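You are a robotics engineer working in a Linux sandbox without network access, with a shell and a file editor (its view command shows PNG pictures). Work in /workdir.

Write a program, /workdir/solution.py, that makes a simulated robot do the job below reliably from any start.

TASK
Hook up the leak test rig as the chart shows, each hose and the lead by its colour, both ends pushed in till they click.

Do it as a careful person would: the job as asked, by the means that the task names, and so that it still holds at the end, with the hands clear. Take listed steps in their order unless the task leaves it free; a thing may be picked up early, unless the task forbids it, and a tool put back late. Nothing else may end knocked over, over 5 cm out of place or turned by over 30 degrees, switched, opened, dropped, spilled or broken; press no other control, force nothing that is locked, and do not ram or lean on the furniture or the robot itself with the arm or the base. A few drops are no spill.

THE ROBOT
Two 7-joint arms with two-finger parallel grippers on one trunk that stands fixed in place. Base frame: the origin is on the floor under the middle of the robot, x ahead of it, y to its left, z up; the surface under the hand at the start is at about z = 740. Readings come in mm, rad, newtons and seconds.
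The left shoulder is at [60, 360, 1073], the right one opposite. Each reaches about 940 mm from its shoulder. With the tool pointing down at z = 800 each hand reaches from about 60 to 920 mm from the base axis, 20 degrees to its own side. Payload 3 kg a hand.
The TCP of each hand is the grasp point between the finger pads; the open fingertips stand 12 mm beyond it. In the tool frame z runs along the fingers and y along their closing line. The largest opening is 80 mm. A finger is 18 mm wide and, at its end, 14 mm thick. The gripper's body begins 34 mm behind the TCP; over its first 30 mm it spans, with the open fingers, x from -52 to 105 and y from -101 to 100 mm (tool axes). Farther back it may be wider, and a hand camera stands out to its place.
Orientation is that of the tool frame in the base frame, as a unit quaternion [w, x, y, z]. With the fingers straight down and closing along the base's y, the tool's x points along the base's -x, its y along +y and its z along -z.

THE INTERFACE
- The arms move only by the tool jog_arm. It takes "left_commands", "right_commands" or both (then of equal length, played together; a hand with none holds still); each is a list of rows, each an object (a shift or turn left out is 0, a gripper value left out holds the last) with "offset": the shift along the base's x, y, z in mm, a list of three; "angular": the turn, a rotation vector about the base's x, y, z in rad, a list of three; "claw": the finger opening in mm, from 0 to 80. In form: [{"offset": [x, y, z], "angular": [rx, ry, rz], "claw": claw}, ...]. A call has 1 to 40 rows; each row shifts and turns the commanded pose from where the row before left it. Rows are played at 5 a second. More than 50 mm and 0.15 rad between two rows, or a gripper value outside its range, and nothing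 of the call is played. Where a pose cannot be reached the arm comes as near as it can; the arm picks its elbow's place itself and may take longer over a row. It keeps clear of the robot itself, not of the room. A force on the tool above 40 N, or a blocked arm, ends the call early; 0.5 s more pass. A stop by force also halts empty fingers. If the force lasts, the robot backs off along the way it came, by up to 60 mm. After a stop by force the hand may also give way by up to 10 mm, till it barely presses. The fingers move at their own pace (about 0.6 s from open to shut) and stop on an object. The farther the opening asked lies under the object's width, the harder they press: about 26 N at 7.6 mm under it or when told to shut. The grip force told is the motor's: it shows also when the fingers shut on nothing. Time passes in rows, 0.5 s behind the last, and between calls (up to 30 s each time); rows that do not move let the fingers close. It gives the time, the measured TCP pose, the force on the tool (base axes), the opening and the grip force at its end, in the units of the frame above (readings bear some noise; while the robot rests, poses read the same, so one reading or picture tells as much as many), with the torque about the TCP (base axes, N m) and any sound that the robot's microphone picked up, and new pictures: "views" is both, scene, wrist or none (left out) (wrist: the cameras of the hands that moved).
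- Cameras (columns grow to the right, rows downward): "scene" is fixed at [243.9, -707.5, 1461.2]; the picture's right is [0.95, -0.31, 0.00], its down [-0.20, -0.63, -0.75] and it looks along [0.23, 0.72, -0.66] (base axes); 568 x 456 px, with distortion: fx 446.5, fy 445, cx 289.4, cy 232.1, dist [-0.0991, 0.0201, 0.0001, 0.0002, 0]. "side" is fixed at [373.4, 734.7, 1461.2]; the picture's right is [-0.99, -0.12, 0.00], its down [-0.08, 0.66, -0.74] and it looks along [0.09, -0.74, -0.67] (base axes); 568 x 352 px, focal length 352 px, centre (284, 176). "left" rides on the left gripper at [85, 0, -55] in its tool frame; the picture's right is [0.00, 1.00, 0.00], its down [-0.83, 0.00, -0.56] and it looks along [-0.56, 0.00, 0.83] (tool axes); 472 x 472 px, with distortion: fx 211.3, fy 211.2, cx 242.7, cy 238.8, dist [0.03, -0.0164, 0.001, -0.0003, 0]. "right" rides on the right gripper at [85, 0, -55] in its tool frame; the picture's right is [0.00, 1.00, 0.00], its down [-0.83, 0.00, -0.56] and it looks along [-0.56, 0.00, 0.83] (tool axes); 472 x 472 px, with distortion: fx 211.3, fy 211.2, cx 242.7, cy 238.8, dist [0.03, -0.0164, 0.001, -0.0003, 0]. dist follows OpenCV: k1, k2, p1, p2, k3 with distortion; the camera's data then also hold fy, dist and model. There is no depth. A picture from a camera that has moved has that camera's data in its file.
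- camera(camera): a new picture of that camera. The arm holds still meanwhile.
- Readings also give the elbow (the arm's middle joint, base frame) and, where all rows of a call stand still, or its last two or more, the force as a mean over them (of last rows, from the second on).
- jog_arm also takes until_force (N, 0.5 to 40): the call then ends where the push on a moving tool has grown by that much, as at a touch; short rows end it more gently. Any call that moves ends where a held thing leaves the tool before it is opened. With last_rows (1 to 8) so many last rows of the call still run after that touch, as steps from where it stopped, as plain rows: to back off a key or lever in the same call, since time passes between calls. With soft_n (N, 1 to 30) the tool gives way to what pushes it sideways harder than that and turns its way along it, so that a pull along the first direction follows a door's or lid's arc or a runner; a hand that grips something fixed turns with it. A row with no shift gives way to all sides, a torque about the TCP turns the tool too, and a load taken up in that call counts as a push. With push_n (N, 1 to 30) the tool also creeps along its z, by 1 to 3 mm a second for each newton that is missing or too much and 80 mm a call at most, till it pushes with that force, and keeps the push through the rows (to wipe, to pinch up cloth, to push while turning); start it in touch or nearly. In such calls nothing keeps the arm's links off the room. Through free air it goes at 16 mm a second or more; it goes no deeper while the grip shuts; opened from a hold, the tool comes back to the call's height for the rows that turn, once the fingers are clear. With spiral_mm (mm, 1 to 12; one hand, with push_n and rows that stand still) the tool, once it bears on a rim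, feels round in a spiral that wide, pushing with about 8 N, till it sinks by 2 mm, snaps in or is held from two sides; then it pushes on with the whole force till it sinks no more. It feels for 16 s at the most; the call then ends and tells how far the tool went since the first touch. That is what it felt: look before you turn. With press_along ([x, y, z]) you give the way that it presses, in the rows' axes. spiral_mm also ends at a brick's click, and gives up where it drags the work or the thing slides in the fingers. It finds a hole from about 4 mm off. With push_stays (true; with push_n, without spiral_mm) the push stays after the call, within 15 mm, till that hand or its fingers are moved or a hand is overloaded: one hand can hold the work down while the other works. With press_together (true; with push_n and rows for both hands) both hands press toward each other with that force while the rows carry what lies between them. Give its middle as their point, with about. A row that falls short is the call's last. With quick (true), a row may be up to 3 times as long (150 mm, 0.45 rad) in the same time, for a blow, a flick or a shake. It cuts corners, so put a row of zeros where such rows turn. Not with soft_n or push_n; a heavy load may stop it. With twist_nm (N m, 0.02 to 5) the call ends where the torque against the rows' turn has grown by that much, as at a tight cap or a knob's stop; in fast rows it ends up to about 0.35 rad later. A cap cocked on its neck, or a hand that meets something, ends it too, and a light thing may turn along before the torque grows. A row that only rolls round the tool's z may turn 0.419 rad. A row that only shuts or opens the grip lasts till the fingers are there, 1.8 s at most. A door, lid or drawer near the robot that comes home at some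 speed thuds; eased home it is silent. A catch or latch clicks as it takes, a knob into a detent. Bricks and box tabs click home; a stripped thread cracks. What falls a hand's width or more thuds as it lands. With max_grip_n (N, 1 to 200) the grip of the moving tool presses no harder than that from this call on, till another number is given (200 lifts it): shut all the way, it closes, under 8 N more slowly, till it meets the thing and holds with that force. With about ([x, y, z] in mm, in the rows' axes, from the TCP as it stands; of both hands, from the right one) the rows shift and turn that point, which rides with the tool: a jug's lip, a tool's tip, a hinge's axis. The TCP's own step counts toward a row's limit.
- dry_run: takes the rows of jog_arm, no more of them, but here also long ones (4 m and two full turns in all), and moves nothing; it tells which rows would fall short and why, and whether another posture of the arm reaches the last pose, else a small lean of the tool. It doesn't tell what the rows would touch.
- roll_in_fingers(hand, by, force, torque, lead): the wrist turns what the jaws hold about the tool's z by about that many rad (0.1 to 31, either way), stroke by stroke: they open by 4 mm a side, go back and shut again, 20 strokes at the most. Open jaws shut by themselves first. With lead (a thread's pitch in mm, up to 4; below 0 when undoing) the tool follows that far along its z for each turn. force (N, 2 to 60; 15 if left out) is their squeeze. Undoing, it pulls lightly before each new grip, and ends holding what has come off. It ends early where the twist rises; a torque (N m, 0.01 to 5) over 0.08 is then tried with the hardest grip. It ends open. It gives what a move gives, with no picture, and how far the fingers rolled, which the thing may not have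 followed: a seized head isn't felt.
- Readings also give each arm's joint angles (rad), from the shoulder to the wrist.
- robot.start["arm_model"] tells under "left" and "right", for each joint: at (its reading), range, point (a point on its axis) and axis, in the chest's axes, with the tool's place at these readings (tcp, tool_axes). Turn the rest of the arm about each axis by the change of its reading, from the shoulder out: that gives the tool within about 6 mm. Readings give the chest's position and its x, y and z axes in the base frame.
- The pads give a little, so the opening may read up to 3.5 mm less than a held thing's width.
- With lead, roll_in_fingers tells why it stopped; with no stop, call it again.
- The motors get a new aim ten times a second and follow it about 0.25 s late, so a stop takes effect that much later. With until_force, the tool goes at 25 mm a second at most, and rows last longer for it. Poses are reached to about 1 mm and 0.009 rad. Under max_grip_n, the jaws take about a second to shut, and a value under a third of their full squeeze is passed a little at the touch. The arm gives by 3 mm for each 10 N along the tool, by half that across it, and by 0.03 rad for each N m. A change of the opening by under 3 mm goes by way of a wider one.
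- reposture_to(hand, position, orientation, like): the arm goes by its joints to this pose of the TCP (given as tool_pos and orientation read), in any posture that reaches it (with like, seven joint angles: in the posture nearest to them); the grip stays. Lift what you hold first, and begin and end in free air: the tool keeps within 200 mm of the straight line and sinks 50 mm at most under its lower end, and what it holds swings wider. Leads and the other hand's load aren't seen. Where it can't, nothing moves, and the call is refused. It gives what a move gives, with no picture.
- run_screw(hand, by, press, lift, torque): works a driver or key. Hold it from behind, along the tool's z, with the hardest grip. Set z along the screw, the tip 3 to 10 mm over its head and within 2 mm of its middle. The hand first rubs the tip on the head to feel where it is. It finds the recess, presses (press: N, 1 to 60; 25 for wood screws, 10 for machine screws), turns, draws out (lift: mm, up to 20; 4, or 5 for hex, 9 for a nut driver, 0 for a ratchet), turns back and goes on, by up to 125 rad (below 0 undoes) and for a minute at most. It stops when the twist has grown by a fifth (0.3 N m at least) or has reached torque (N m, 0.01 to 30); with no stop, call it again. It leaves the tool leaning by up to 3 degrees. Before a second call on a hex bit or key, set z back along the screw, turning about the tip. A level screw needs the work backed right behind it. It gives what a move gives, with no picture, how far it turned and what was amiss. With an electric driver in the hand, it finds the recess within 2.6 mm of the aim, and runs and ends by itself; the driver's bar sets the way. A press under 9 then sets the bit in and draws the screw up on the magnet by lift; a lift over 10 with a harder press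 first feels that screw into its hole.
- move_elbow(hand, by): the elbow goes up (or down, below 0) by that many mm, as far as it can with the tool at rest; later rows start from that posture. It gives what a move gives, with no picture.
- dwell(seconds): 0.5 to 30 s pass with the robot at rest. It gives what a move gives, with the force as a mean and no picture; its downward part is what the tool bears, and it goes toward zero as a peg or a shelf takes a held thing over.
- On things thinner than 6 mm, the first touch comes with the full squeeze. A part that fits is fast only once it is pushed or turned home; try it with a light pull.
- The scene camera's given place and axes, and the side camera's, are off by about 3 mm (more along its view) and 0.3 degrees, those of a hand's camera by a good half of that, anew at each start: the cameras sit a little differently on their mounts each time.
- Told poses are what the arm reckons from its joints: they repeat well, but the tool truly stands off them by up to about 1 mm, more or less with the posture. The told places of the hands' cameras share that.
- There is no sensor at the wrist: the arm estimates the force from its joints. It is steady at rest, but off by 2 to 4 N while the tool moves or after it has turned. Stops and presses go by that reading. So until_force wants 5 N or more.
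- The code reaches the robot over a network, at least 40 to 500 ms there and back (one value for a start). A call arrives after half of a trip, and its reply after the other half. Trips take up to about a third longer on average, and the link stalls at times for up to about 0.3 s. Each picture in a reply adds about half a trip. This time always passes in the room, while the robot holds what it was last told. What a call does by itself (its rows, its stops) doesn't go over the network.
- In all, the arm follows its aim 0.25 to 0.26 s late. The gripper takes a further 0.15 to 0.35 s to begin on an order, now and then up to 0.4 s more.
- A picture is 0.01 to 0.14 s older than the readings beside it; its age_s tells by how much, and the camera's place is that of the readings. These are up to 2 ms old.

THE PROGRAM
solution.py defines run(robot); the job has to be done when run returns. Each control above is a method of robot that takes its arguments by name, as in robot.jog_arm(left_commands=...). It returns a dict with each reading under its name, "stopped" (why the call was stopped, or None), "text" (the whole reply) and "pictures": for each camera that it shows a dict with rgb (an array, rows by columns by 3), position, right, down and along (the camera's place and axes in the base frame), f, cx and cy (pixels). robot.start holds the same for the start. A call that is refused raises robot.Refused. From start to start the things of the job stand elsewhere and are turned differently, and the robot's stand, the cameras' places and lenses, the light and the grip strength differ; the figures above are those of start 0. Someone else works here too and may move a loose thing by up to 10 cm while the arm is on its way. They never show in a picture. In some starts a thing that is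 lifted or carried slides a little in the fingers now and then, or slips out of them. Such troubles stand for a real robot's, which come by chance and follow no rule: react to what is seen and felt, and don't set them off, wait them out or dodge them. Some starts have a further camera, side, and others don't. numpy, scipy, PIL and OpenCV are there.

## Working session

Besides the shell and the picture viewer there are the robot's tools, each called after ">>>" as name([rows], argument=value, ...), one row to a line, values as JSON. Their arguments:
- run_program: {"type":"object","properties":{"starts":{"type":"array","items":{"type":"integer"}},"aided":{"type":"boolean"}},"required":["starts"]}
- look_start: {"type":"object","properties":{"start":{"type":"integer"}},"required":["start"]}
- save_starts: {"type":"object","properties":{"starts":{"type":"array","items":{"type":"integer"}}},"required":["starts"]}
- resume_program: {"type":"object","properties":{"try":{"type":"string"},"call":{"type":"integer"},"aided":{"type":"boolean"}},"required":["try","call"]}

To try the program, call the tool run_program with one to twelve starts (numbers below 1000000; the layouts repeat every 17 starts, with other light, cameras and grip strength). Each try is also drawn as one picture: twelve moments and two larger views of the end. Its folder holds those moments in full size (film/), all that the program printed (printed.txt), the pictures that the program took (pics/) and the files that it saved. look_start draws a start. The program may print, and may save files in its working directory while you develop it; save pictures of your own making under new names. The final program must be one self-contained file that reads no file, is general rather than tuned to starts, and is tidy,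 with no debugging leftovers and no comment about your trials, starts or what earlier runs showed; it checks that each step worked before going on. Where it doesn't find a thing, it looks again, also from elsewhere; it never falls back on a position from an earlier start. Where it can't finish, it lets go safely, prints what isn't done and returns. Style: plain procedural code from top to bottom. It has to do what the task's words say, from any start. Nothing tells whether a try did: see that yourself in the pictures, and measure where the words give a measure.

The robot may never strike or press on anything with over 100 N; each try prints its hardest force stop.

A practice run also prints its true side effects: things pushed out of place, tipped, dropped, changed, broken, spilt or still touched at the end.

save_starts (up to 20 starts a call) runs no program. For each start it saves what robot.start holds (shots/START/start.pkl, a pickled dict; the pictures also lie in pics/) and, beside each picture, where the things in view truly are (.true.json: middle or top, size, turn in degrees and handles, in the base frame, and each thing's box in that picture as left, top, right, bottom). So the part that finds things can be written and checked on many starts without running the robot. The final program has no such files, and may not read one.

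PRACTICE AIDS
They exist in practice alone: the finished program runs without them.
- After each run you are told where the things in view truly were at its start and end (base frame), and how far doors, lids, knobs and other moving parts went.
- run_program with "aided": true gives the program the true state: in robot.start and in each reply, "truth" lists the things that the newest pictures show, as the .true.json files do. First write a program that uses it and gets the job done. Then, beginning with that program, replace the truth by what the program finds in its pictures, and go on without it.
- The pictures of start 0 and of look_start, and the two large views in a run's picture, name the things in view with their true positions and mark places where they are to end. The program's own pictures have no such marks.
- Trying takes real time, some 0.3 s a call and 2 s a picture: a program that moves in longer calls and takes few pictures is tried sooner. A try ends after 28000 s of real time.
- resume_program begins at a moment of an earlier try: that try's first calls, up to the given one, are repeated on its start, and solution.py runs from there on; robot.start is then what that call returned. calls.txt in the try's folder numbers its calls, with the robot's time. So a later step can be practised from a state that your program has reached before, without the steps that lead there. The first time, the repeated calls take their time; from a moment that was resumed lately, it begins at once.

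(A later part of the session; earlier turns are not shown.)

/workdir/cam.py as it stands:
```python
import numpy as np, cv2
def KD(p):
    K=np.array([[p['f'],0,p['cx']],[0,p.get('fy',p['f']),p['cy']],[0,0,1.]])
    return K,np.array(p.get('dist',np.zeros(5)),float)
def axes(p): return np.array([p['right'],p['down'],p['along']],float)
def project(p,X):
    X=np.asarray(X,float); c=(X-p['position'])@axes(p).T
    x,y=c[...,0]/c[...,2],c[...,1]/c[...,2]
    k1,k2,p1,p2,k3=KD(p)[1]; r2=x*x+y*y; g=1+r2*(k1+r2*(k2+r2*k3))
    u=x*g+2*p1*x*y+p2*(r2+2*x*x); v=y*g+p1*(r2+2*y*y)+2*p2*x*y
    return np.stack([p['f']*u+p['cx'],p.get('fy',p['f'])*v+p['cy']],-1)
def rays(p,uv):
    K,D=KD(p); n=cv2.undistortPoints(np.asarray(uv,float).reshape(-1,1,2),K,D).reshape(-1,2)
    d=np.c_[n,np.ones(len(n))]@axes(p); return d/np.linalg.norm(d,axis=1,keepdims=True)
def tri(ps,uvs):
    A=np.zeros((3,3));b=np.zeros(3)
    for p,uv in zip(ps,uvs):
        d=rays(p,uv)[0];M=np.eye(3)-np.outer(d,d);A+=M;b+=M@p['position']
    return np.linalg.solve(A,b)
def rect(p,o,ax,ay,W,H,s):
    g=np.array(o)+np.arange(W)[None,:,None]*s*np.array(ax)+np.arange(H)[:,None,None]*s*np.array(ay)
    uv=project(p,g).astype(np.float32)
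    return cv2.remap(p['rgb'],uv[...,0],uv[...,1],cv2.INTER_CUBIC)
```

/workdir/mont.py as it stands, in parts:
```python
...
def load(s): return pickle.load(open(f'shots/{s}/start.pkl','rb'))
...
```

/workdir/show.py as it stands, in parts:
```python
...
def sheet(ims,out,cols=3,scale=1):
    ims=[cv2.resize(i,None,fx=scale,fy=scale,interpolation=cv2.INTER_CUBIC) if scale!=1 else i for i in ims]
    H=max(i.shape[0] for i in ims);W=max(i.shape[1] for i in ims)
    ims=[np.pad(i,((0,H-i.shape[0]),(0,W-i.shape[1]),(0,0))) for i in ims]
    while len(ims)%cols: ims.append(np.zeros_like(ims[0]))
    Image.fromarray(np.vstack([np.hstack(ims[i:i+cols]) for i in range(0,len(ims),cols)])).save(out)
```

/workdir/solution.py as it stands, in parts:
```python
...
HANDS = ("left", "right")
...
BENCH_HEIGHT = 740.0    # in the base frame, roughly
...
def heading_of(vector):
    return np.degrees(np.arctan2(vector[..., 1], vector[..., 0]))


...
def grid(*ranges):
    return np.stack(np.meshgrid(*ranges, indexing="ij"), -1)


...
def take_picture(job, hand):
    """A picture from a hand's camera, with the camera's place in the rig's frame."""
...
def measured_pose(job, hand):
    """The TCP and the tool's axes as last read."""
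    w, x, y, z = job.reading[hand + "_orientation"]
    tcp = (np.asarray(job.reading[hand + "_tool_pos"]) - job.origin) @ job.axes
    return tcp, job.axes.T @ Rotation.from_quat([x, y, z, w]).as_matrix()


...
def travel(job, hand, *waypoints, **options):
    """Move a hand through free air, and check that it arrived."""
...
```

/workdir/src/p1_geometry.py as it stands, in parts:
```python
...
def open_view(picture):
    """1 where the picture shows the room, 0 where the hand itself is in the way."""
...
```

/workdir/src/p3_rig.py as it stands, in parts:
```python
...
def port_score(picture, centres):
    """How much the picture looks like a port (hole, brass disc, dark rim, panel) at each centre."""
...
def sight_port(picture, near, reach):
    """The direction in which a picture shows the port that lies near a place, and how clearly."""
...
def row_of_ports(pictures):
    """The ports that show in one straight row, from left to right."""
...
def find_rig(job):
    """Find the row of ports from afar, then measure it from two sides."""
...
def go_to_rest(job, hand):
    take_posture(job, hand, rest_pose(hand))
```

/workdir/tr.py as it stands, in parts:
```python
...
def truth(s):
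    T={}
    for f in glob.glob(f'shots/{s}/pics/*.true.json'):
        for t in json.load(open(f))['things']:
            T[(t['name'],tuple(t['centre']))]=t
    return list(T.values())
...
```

```bash
cd /workdir && cat src/p3_rig.py src/dev_collect.py; cat show.py tr.py; cat runs/009_start26/printed.txt; cat runs/009_start26/calls.txt | cut -c1-200
```

```text
# ---------------------------------------------------------------- the rig and its chart

def port_score(picture, centres):
    """How much the picture looks like a port (hole, brass disc, dark rim, panel) at each centre."""
    rings = np.array([(0.0, 1, 0.0, 0.0), (2.0, 4, 0.1, 0.1), (6.3, 12, 0.75, 1.0),
                      (10.3, 12, 0.3, 0.2), (14.5, 12, 1.0, 0.0)])
    counts = rings[:, 1].astype(int)
    radius, _, light, brass = np.repeat(rings, counts, 0).T
    angles = np.concatenate([2 * np.pi * (np.arange(count) + 0.5) / count for count in counts])
    offsets = np.stack([0 * radius, radius * np.cos(angles), radius * np.sin(angles)], -1)
    log = np.log(picture.rgb + 12)
    features = np.dstack([log.mean(2), log[..., :2].mean(2) - log[..., 2], open_view(picture)])
    values = sample(features, project(picture, centres[..., None, :] + offsets))
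    score = 0
    for channel, pattern in enumerate((light, brass)):
        seen = values[..., channel] - values[..., channel].mean(-1, keepdims=True)
        pattern = (pattern - pattern.mean()) / np.linalg.norm(pattern - pattern.mean())
        score = score + seen @ pattern / np.sqrt((seen * seen).sum(-1) + 0.04 ** 2 * len(pattern)) / 2
    return score * (values[..., 2].min(-1) > 0.5)


def sight_port(picture, near, reach):
    """The direction in which a picture shows the port that lies near a place, and how clearly."""
    for steps in (np.arange(-reach, reach + 0.1, 1.0), np.arange(-1, 1.1, 0.2)):
        centres = near + grid([0.0], steps, steps).reshape(-1, 3)
        score = port_score(picture, centres)
        near = centres[score.argmax()]
    return (near - picture.place) / np.linalg.norm(near - picture.place), score.max()


def row_of_ports(pictures):
    """The ports that show in one straight row, from left to right."""
    centres = grid(np.arange(400, 900, 2.5), np.arange(-650, 650, 2.5), [PORT_HEIGHT])[:, :, 0]
    score = np.max([[port_score(picture, part) for part in np.split(centres, 8)] for picture in pictures], 0)
    score = np.concatenate(score)
    found = tuple(peaks(score, 15, 0.35)[:40].T)
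    places, weights = centres[found], score[found]
    best = np.zeros(len(places), bool)
    for first in places:
        for second in places:
            if second[1] - first[1] > 200:
                inside = np.abs((places - first)[:, :2] @ unit(heading_of(second - first) + 90)) < 9
                if weights[inside].sum() > weights[best].sum():
                    best = inside
    places = places[best][:PORTS]
    return places[np.argsort(-places[:, 1])]


def set_frame(job, ports):
    """Put the rig's frame on the row of ports, and note the room that the rig takes up."""
    slope = np.polyfit(ports[:, 1], ports[:, 0], 1)[0]
    turn = Rotation.from_euler("z", -np.arctan(slope)).as_matrix()
    along = (ports - ports.mean(0)) @ turn[:, 1]
    origin = ports.mean(0) + turn[:, 1] * (along[0] + along[-1]) / 2 - (0, 0, PORT_HEIGHT)
    job.ports = (ports - origin) @ turn * (0, 1, 0) + (0, 0, PORT_HEIGHT)
    job.origin, job.axes = job.origin + job.axes @ origin, job.axes @ turn
    job.aim = {hand: ((tcp - origin) @ turn, turn.T @ axes) for hand, (tcp, axes) in job.aim.items()}
    y = job.ports[:, 1]
    job.boxes = [((0, y[0] - 39, 0), (80, y[0] + 39, 82)),              # tank: block
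                 ((9, y[0] - 30, 0), (70, y[0] + 30, 157)),             # tank: dome
                 ((0, y[1] - 39, 0), (80, y[1] + 39, 140)),             # regulator
                 ((0, y[6] - 30, 0), (140, y[2] + 30, 137)),            # meter
                 ((-2, y[9] - 36, 0), (120, y[7] + 36, 100)),           # chamber
                 ((80, y[9] - 40, 0), (450, y[0] + 40, 200)),           # chart: foot
                 ((160, y[9] - 40, 0), (450, y[0] + 40, 370)),          # chart: top
                 ((260, -1500, 250), (450, 1500, 1000))]                # bins and wall


def find_rig(job):
    """Find the row of ports from afar, then measure it from two sides."""
    pictures, ports = [], []
    for x, y, z in ((400, 200, 260), (380, 130, 220), (430, 280, 240)):
        for hand in HANDS:
            travel(job, hand, (x, SIDE[hand] * y, z, 180, -15), claw=80)
            pictures.append(take_picture(job, hand))
        ports = row_of_ports(pictures)
        if len(ports) == PORTS:
            break
    else:
        raise Trouble("the ports were not found")
    set_frame(job, ports)
    pictures = []
    for hand in HANDS:
        travel(job, hand, (-60, 300 * SIDE[hand], 190, 180, -15))
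        pictures.append(take_picture(job, hand))
        go_to_rest(job, hand)
    for hand in HANDS:
        travel(job, hand, (-60, 100 * SIDE[hand], 190, 180, -15))
        pictures.append(take_picture(job, hand))
        go_to_rest(job, hand)
    job.rig_pictures = pictures


def rest_pose(hand):
    """Where an idle hand waits, looking down on its own end of the bench."""
    return np.array([-131.0, 410 * SIDE[hand], 226, 180, 14])


def go_to_rest(job, hand):
    take_posture(job, hand, rest_pose(hand))


import pickle,time
def run(robot):
    job = SimpleNamespace(robot=robot, reading=robot.start, origin=np.array([0, 0, BENCH_HEIGHT]), axes=np.eye(3),
                          ports=np.zeros((0, 3)), boxes=[], plugged=set(), heard="")
    job.aim = {hand: measured_pose(job, hand) for hand in HANDS}
    find_rig(job)
    out=dict(origin=job.origin,axes=job.axes,ports=job.ports,rig=job.rig_pictures)
    out['survey']=[take_picture(job,h) for h in HANDS]
    travel(job,'left',(-131,0,226,180,14))
    out['survey'].append(take_picture(job,'left'))
    travel(job,'left',(-20,0,340,180,-45))
    out['chart']=take_picture(job,'left')
    for p in out['survey']+out['rig']+[out['chart']]: p.rgb=p.rgb.astype(np.uint8)
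    pickle.dump(out,open('data.pkl','wb'))
    print(job.origin.round(1),heading_of(job.axes[:,0]).round(2),job.reading['t'])
import pickle,sys,numpy as np,cv2
from PIL import Image
def flip(p,cam):
    return np.ascontiguousarray(p['rgb'][::-1,::-1] if cam in('left','right') else p['rgb'])
def sheet(ims,out,cols=3,scale=1):
    ims=[cv2.resize(i,None,fx=scale,fy=scale,interpolation=cv2.INTER_CUBIC) if scale!=1 else i for i in ims]
    H=max(i.shape[0] for i in ims);W=max(i.shape[1] for i in ims)
    ims=[np.pad(i,((0,H-i.shape[0]),(0,W-i.shape[1]),(0,0))) for i in ims]
    while len(ims)%cols: ims.append(np.zeros_like(ims[0]))
    Image.fromarray(np.vstack([np.hstack(ims[i:i+cols]) for i in range(0,len(ims),cols)])).save(out)
import json,glob
def truth(s):
    T={}
    for f in glob.glob(f'shots/{s}/pics/*.true.json'):
        for t in json.load(open(f))['things']:
            T[(t['name'],tuple(t['centre']))]=t
    return list(T.values())
if __name__=='__main__':
  for s in range(17):
    T=truth(s)
    o=f'{s}: '
    for c in ['yellow','red','blue','green','black']:
        o+=c[:3]+' '+' '.join('(%d,%d,%d|%d)'%(*t['centre'],t['tilt']) for t in sorted(T,key=lambda t:-t['centre'][1]) if t['name'] in(c+' coupling',c+' plug'))+' '
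    o+=str([(t['name'],t['centre'],t['yaw']) for t in T if 'chart' in t['name']])
    o+=str({t['name'] for t in T if t['name'].split()[0] not in['yellow','red','blue','green','black','hook-up']} or '')
    print(o)
[609.8 -12.5 740. ] -0.56 28.5
1 2.0 s jog_arm
2 2.2 s camera
3 4.1 s jog_arm
4 4.2 s camera
5 7.3 s jog_arm
6 7.5 s camera
7 9.4 s reposture_to
8 11.0 s jog_arm
9 11.1 s camera
10 13.1 s reposture_to
11 15.5 s jog_arm
12 15.6 s camera
13 17.7 s reposture_to
14 20.3 s jog_arm
15 20.4 s camera
16 22.5 s reposture_to
17 22.6 s camera
18 22.8 s camera
19 26.0 s jog_arm
20 26.1 s camera
21 28.5 s jog_arm
22 28.7 s camera
```

```bash
cd /workdir && cat > lib.py <<'EOF'
# dev: load the program parts into one namespace
import glob,pickle,sys
src=''.join(open(f).read() for f in sorted(glob.glob('/workdir/src/p[0-9]*.py')))
exec(compile(src,'prog','exec'),globals())
from show import sheet
from tr import truth
from PIL import Image
EOF
cat > t1.py <<'EOF'
from lib import *
d=pickle.load(open('runs/009_start26/data.pkl','rb'))
ims=[]
for p in d['rig']+d['survey']+[d['chart']]:
    im=p.rgb.copy(); m=open_view(p)
    im[m<0.5]=(im[m<0.5]*0.6+np.array([100,0,100])).clip(0,255)
    ims.append(np.ascontiguousarray(im[::-1,::-1]))
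sheet(ims,'v/a.png',4)
print(d['ports'])
EOF
python t1.py
```

```text
[[   0.          312.50947693   50.        ]
 [   0.          194.99058032   50.        ]
 [   0.           84.97132142   50.        ]
 [   0.           42.52251956   50.        ]
 [   0.           -4.9751859    50.        ]
 [   0.          -52.47289137   50.        ]
 [   0.          -97.49529016   50.        ]
 [   0.         -210.03900086   50.        ]
 [   0.         -262.53646479   50.        ]
 [   0.         -312.50947693   50.        ]]
```

View /workdir/v/a.png

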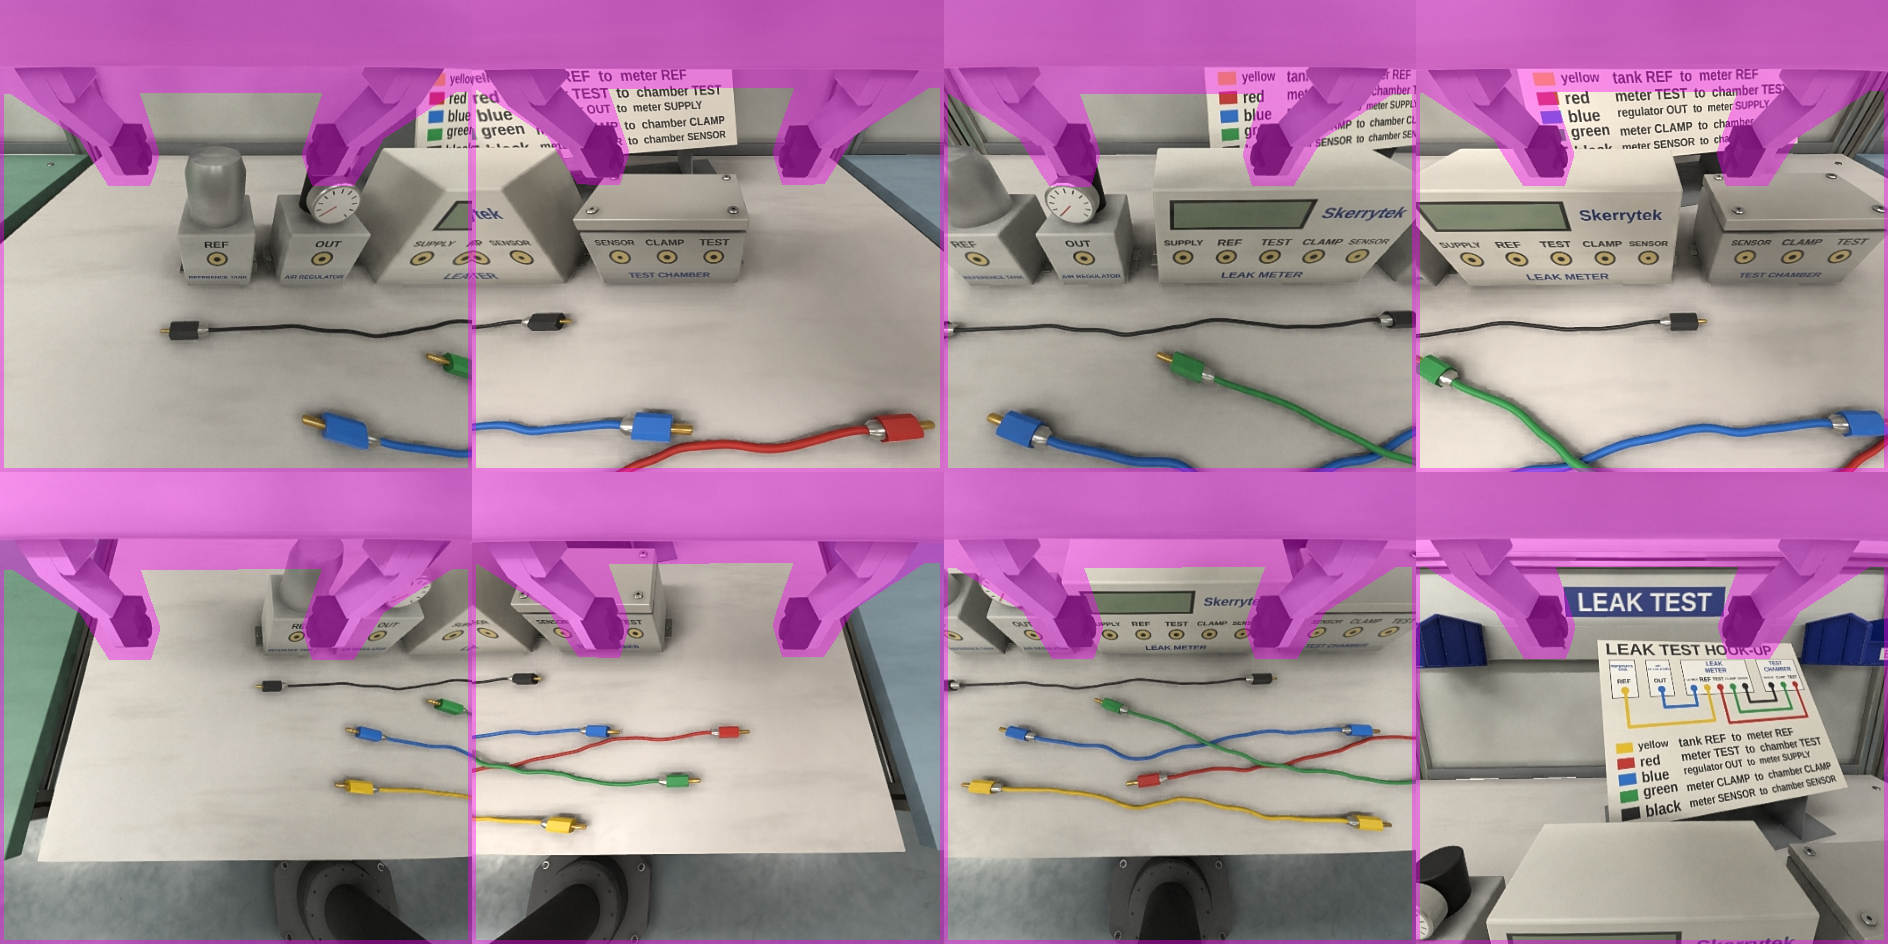

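```bash
cd /workdir
cat > t2.py <<'EOF'
from lib import *
d=pickle.load(open('runs/009_start26/data.pkl','rb'))
P=d['rig']+d['survey']
for p in P: p.rgb=p.rgb.astype(np.float32)
import time
for sel in ([0,1,2,3],[0,1,2,3,4,5,6],[2,3],[0,1,6]):
  t=time.time();out=[]
  for port in d['ports']:
    A=np.zeros((3,3));b=np.zeros(3);q=[]
    for k in sel:
        p=P[k]
        r,s=sight_port(p,port,8)
        q.append(round(s,2))
        if s>0.5:
            w=1/np.linalg.norm(port-p.place)**2
            M=(np.eye(3)-np.outer(r,r))*w;A+=M;b+=M@p.place
    if sum(x>0.5 for x in q)>1:
        x=np.linalg.solve(A,b)
        print((d['origin']+d['axes']@x).round(1),q)
  print(time.time()-t)
print([t for t in truth(9)][:2])
EOF
python t2.py
```

```text
[614.2 301.3 786.9] [np.float64(0.88), np.float64(0.0), np.float64(0.85), np.float64(0.0)]
[614.1 186.2 786.9] [np.float64(0.87), np.float64(0.0), np.float64(0.87), np.float64(0.0)]
[613.7  77.  786.6] [np.float64(0.83), np.float64(0.0), np.float64(0.89), np.float64(0.86)]
[613.7  28.6 786.2] [np.float64(-0.0), np.float64(0.0), np.float64(0.9), np.float64(0.86)]
[613.8 -19.3 785.9] [np.float64(0.0), np.float64(0.0), np.float64(0.89), np.float64(0.88)]
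[613.9 -67.7 785.5] [np.float64(0.0), np.float64(0.0), np.float64(0.89), np.float64(0.89)]
[ 612.7 -115.5  786. ] [np.float64(0.0), np.float64(0.79), np.float64(0.84), np.float64(0.86)]
[ 612.2 -223.1  785.6] [np.float64(0.0), np.float64(0.84), np.float64(0.0), np.float64(0.83)]
[ 612.2 -275.1  785.7] [np.float64(0.0), np.float64(0.89), np.float64(0.0), np.float64(0.86)]
[ 612.7 -327.2  785. ] [np.float64(0.0), np.float64(0.89), np.float64(0.0), np.float64(0.84)]
0.9975316524505615
[614.2 301.3 786.9] [np.float64(0.88), np.float64(0.0), np.float64(0.85), np.float64(0.0), np.float64(0.17), np.float64(0.0), np.float64(0.22)]
[612.8 185.9 787.6] [np.float64(0.87), np.float64(0.0), np.float64(0.87), np.float64(0.0), np.float64(0.52), np.float64(0.0), np.float64(0.0)]
[613.5  77.1 786.5] [np.float64(0.83), np.float64(0.0), np.float64(0.89), np.float64(0.86), np.float64(0.73), np.float64(0.0), np.float64(0.46)]
[613.2  28.7 786.1] [np.float64(-0.0), np.float64(0.0), np.float64(0.9), np.float64(0.86), np.float64(0.0), np.float64(0.0), np.float64(0.72)]
[613.5 -19.4 785.8] [np.float64(0.0), np.float64(0.0), np.float64(0.89), np.float64(0.88), np.float64(0.0), np.float64(0.0), np.float64(0.69)]
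[613.7 -67.4 785.4] [np.float64(0.0), np.float64(0.0), np.float64(0.89), np.float64(0.89), np.float64(0.0), np.float64(0.0), np.float64(0.71)]
[ 612.5 -115.6  785.6] [np.float64(0.0), np.float64(0.79), np.float64(0.84), np.float64(0.86), np.float64(0.0), np.float64(0.54), np.float64(0.23)]
[ 612.2 -223.1  785.6] [np.float64(0.0), np.float64(0.84), np.float64(0.0), np.float64(0.83), np.float64(0.0), np.float64(0.0), np.float64(0.26)]
[ 612.5 -275.1  785.3] [np.float64(0.0), np.float64(0.89), np.float64(0.0), np.float64(0.86), np.float64(0.0), np.float64(-0.0), np.float64(0.73)]
[ 612.9 -327.2  784.8] [np.float64(0.0), np.float64(0.89), np.float64(0.0), np.float64(0.84), np.float64(0.0), np.float64(0.19), np.float64(0.72)]
1.8184020519256592
[613.5  77.  786.6] [np.float64(0.89), np.float64(0.86)]
[613.7  28.6 786.2] [np.float64(0.9), np.float64(0.86)]
[613.8 -19.3 785.9] [np.float64(0.89), np.float64(0.88)]
[613.9 -67.7 785.5] [np.float64(0.89), np.float64(0.89)]
[ 614.  -116.2  784.9] [np.float64(0.84), np.float64(0.86)]
0.4761476516723633
[ 613.1 -274.9  784.5] [np.float64(0.0), np.float64(0.89), np.float64(0.73)]
[ 613.3 -327.2  784.5] [np.float64(0.0), np.float64(0.89), np.float64(0.72)]
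0.7650041580200195
[{'name': 'yellow hose', 'centre': [383.0, -10.0, 744.0], 'corners': [[361.0, -229.0, 747.0], [361.0, -229.0, 747.0], [405.0, 209.0, 747.0], [405.0, 209.0, 747.0]], 'top_z': 748.0}, {'name': 'yellow coupling', 'centre': [407.0, 234.0, 747.0], 'size': [15.0, 15.0, 54.0], 'yaw': -72.0, 'tilt': 90, 'foot_top_z': [740.0, 755.0]}]
```

```bash
cd /workdir && ls runs; ls runs/009_start26; grep -h -i -E "coupling|snap" runs/00[2-6]*/printed.txt | cut -c1-220 | head -12; cat ports.py | tail -30; python - <<'EOF'
import json
print(json.load(open('runs/009_start26/pics/'+sorted(__import__('os').listdir('runs/009_start26/pics'))[0])))
EOF
```

```text
002_start0
003_start0
004_start0
005_start0
006_start0
007_start17
007_start18
007_start19
007_start20
007_start21
007_start22
007_start23
007_start24
007_start25
008_start8
009_start26
calls.txt
data.pkl
film
film.png
pics
printed.txt
solution.py
{'stopped': None, 't': 42.2, 'left_tool_pos': [591.3, 184.8, 799.0], 'left_orientation': [-0.001, 0.954, 0.0, 0.3], 'left_force': [-9.1, 6.1, 2.3], 'left_mean force': [-9.12, 6.16, 2.33], 'left_wrist_torque': [0.03, 0.28
heard: snap
(0, 0, 0, array([591.3, 184.1, 799. ])) 29.9 [590.4, 184.6, 798.9] [5.1, 3.0, -0.7] [0.01, -0.01, 0.07] 14.5 snap | stopped in row 14 (left hand): the force on the tool changed by as much as was asked; the commanded pose
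(-1.5, 0, 0, array([591.3, 182.6, 799. ])) 38.6 [591.5, 184.7, 799.0] [-4.9, 1.3, 2.1] [0.2, -0.15, 0.2] 14.5 snap | stopped in row 15 (left hand): the force on the tool changed by as much as was asked; the commanded pos
(1.5, 0, 0, array([591.3, 185.6, 799. ])) 54.1 [591.5, 185.0, 798.9] [-12.7, -0.1, 1.5] [0.07, 0.12, 0.33] 14.5 snap | None
(3, 0, 0, array([591.3, 187.1, 799. ])) 62.4 [590.4, 185.6, 798.9] [-9.3, -1.7, 2.2] [-0.09, 0.01, 0.02] 14.5 snap | None
(0, 1.5, 0, array([591.3, 184.1, 800.5])) 70.6 [591.4, 185.0, 799.0] [-12.4, 4.2, 1.0] [0.14, 0.28, 0.06] 14.5 snap | None
(0, 3, 0, array([591.3, 184.1, 802. ])) 78.9 [591.6, 185.0, 799.4] [-12.1, 5.9, -4.0] [0.07, 0.0, 0.2] 14.5 snap | None
spiral 128.2 [591.9, 185.2, 798.8] [-1.9, -1.1, -0.6] [0.02, -0.02, 0.34] 14.5 snap | stopped in row 5 (left hand): it sank and bears again, or is held from two sides; the commanded pose is now the measured one
{'stopped': 'stopped in row 5 (left hand): it sank and bears again, or is held from two sides; the commanded pose is now the measured one', 't': 128.2, 'the left tool went since the first touch': [15.5, -1.8, 2.7], 'hear
heard: snap
# wig 55.3 [590.4, 185.0, 799.8] tilt 35.3 [-7.8, -0.6, 4.4] [0.1, 0.02, -0.02] 14.5 26.3 snap | 
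def ring_model():
    pts=[];lum=[];yel=[]
    for r,n,l,y in ((0,1,0,0),(2,4,.1,.1),(6.3,12,.75,1),(10.3,12,.3,.2),(14.5,12,1,0)):
        for k in range(n):
            a=2*np.pi*(k+.5)/n; pts.append((0,r*np.cos(a),r*np.sin(a)));lum.append(l);yel.append(y)
    return np.array(pts),np.array(lum),np.array(yel)
RING,RL,RY=ring_model()
def ncc(v,t,floor):
    v=v-v.mean(-1,keepdims=True);t=(t-t.mean());t=t/np.linalg.norm(t)
    return (v@t)/np.sqrt((v*v).sum(-1)+floor**2*len(t))
def ring_score(p,C):
    im=np.log(p['rgb'].astype(np.float32)+12)
    f=np.dstack([im.mean(2),(im[...,0]+im[...,1])/2-im[...,2]])
    v=sample(f,project(p,C[...,None,:]+RING))
    return .5*ncc(v[...,0],RL,.04)+.5*ncc(v[...,1],RY,.04)
if __name__=='__main__':
    import pickle,glob,time
    from show import *
    ims=[]
    for s in range(17,26):
        L=pickle.load(open(f'runs/007_start{s}/log.pkl','rb'));P=[r['pictures'][c] for n,c,r in L]
        t=time.time()
        xs=np.arange(450,850,2.);ys=np.arange(-600,600,2.)
        C=np.stack(np.meshgrid(xs,ys,[790.],indexing='ij'),-1)[:,:,0]
        sc=np.max([ring_score(p,C) for p in P],0)
        pk=(sc==cv2.dilate(sc,np.ones((15,15))))&(sc>.3)
        I=np.argwhere(pk);I=I[np.argsort(-sc[pk])][:13]
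        print(s,round(time.time()-t,1),sorted([(int(ys[j]),int(xs[i]),round(float(sc[i,j]),2)) for i,j in I])[::-1])
        ims+=[flip(p,'left')[50:] for p in P]
    sheet(ims[:12],'v/a.png',4,.85)
{'position': [542.8, 259.5, 1201.1], 'right': [-0.0007, 1.0, 0.0012], 'down': [0.8258, -0.0001, 0.564], 'along': [0.564, 0.0013, -0.8258], 'f': 211.3, 'cx': 242.7, 'cy': 238.8, 'fy': 211.2, 'dist': [0.03, -0.0164, 0.001, -0.0003, 0], 'model': 'radial', 'age_s': 0.036}
```

```bash
cd /workdir && python - <<'EOF'
s=open('src/p3_rig.py').read()
a=s.index("def sight_port"); b=s.index("def row_of_ports")
s=s[:a]+'''def best_port(picture, near, along, reach):
    """The best place for a port in a plane through a point, within reach of it, and its score."""
    for steps in (np.arange(-reach, reach + 0.1, 1.0), np.arange(-1, 1.1, 0.2)):
        centres = near + grid(steps, steps).reshape(-1, 2) @ along
        score = port_score(picture, centres)
        near = centres[score.argmax()]
    return near, score.max()


'''+s[b:]
a=s.index("def set_frame"); b=s.index("    along = (ports")
s=s[:a]+'''def measure_ports(pictures, ports):
    """The ports' places from all pictures that show them well, and the slope of their row."""
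    sums, weights, rise, run = np.zeros_like(ports), np.zeros(len(ports)), 0.0, 0.0
    for picture in pictures:
        places, scores = map(np.array, zip(*[best_port(picture, port, np.eye(3)[:2], 7) for port in ports]))
        weight = np.maximum(scores, 0) ** 6 / np.linalg.norm(places - picture.place, axis=1) ** 4 + 1e-20
        sums, weights = sums + weight[:, None] * places, weights + weight
        if (scores > 0.6).any():
            spread = places[scores > 0.6] - places[scores > 0.6].mean(0)
            rise, run = rise + spread[:, 0] @ spread[:, 1], run + spread[:, 1] @ spread[:, 1]
    return sums / weights[:, None], rise / max(run, 1.0)


def set_frame(job, ports, slope):
    """Put the rig's frame on the row of ports, and note the room that the rig takes up."""
    turn = Rotation.from_euler("z", -np.arctan(slope)).as_matrix()
'''+s[b:]
a=s.index("    set_frame(job, ports)\n"); b=s.index("def rest_pose")
s=s[:a]+"    set_frame(job, *measure_ports(pictures, ports))\n\n\n"+s[b:]
s=s.replace('"""Find the row of ports from afar, then measure it from two sides."""','"""Find the row of ports, looking again from elsewhere till all of them show."""')
open('src/p3_rig.py','w').write(s)
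EOF
cat > src/dev_collect.py <<'EOF'


import pickle,time
def run(robot):
    job = SimpleNamespace(robot=robot, reading=robot.start, origin=np.array([0, 0, BENCH_HEIGHT]), axes=np.eye(3),
                          ports=np.zeros((0, 3)), boxes=[], plugged=set(), heard="")
    job.aim = {hand: measured_pose(job, hand) for hand in HANDS}
    find_rig(job)
    out=dict(origin=job.origin,axes=job.axes,ports=job.ports)
    go_to_rest(job,'right')
    travel(job,'left',(-20,0,340,180,-45))
    out['chart']=take_picture(job,'left')
    travel(job,'left',(-131,0,226,180,14))
    out['survey']=[take_picture(job,'left')]
    go_to_rest(job,'left')
    out['survey']+=[take_picture(job,h) for h in HANDS]
    for p in out['survey']+[out['chart']]: p.rgb=p.rgb.astype(np.uint8)
    pickle.dump(out,open('data.pkl','wb'))
    print(job.origin.round(1),heading_of(job.axes[:,0]).round(2),job.ports[:,1].round(),job.reading['t'])
EOF
cat src/p1* src/p2* src/p3* src/dev_collect.py > solution.py
cat > t3.py <<'EOF'
from lib import *
for s in range(17,26):
    L=pickle.load(open(f'runs/007_start{s}/log.pkl','rb'))
    P=[]
    for n,c,r in L:
        data=r['pictures'][c]
        job=SimpleNamespace(robot=SimpleNamespace(camera=lambda camera:r),reading=r,origin=np.array([0,0,740.]),axes=np.eye(3))
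        P.append(take_picture(job,c))
    ports=row_of_ports(P)
    p,sl=measure_ports(P,ports)
    print(s,len(P),len(p),p[:,0].mean().round(1),np.degrees(sl).round(2),(p[:,1]-p[:,1].mean()-(np.array([313,197,89,41,-7,-55,-103,-209,-261,-313])+30.8)).round(1))
EOF
python t3.py
```

```text
Traceback (most recent call last):
  File "/workdir/t3.py", line 8, in <module>
    P.append(take_picture(job,c))
             ~~~~~~~~~~~~^^^^^^^
  File "prog", line 91, in take_picture
  File "prog", line 150, in measured_pose
KeyError: 'left_orientation'
```

```bash
cd /workdir && sed -i "s/reading=r,origin/reading={c+'_orientation':[0,0,1,0],c+'_tool_pos':[0,0,2000],c+'_finger_gap':80},origin/" t3.py && sed -i "s/        P.append(take_picture(job,c))/        p=take_picture(job,c); A=tool_axes([0,0,0,180,-15]); p.tool=(p.place-A@[85,0,-55],A); P.append(p)/" t3.py && python t3.py
```

```text
17 2 10 609.2 0.16 [ 0.2  1.3  0.6 -0.2  0.1 -0.3  0.2 -0.3 -0.8 -0.7]
18 2 10 662.1 0.2 [ 1.8  2.1 -0.   0.4 -0.8 -0.8 -0.4 -0.5 -0.8 -1.1]
19 2 10 660.8 0.0 [-0.3  1.2  0.4  0.   0.4 -0.1  1.3 -0.8 -1.3 -1. ]
20 2 10 508.7 0.13 [ 1.4  2.   0.8  0.5  0.3  0.7 -0.1 -1.8 -1.9 -2. ]
21 2 10 510.3 0.21 [ 1.9  1.2  0.1 -0.7 -0.1  0.  -0.3 -0.8 -0.8 -0.4]
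22 2 10 608.0 -0.09 [ 0.2  1.   0.6 -0.3  0.3  0.5 -0.1 -1.2 -1.   0.1]
23 2 10 509.2 -0.1 [ 1.   1.4  0.  -1.  -1.2 -1.4 -1.3 -0.1  0.4  1.8]
24 2 10 658.2 0.16 [-1.  -0.2 -1.   0.3  0.1  0.3  0.7  0.1  0.5  0.3]
25 2 10 706.7 0.1 [-2.   1.5  0.8  0.7 -0.1 -0.   0.4 -0.5 -0.4 -0.2]
```

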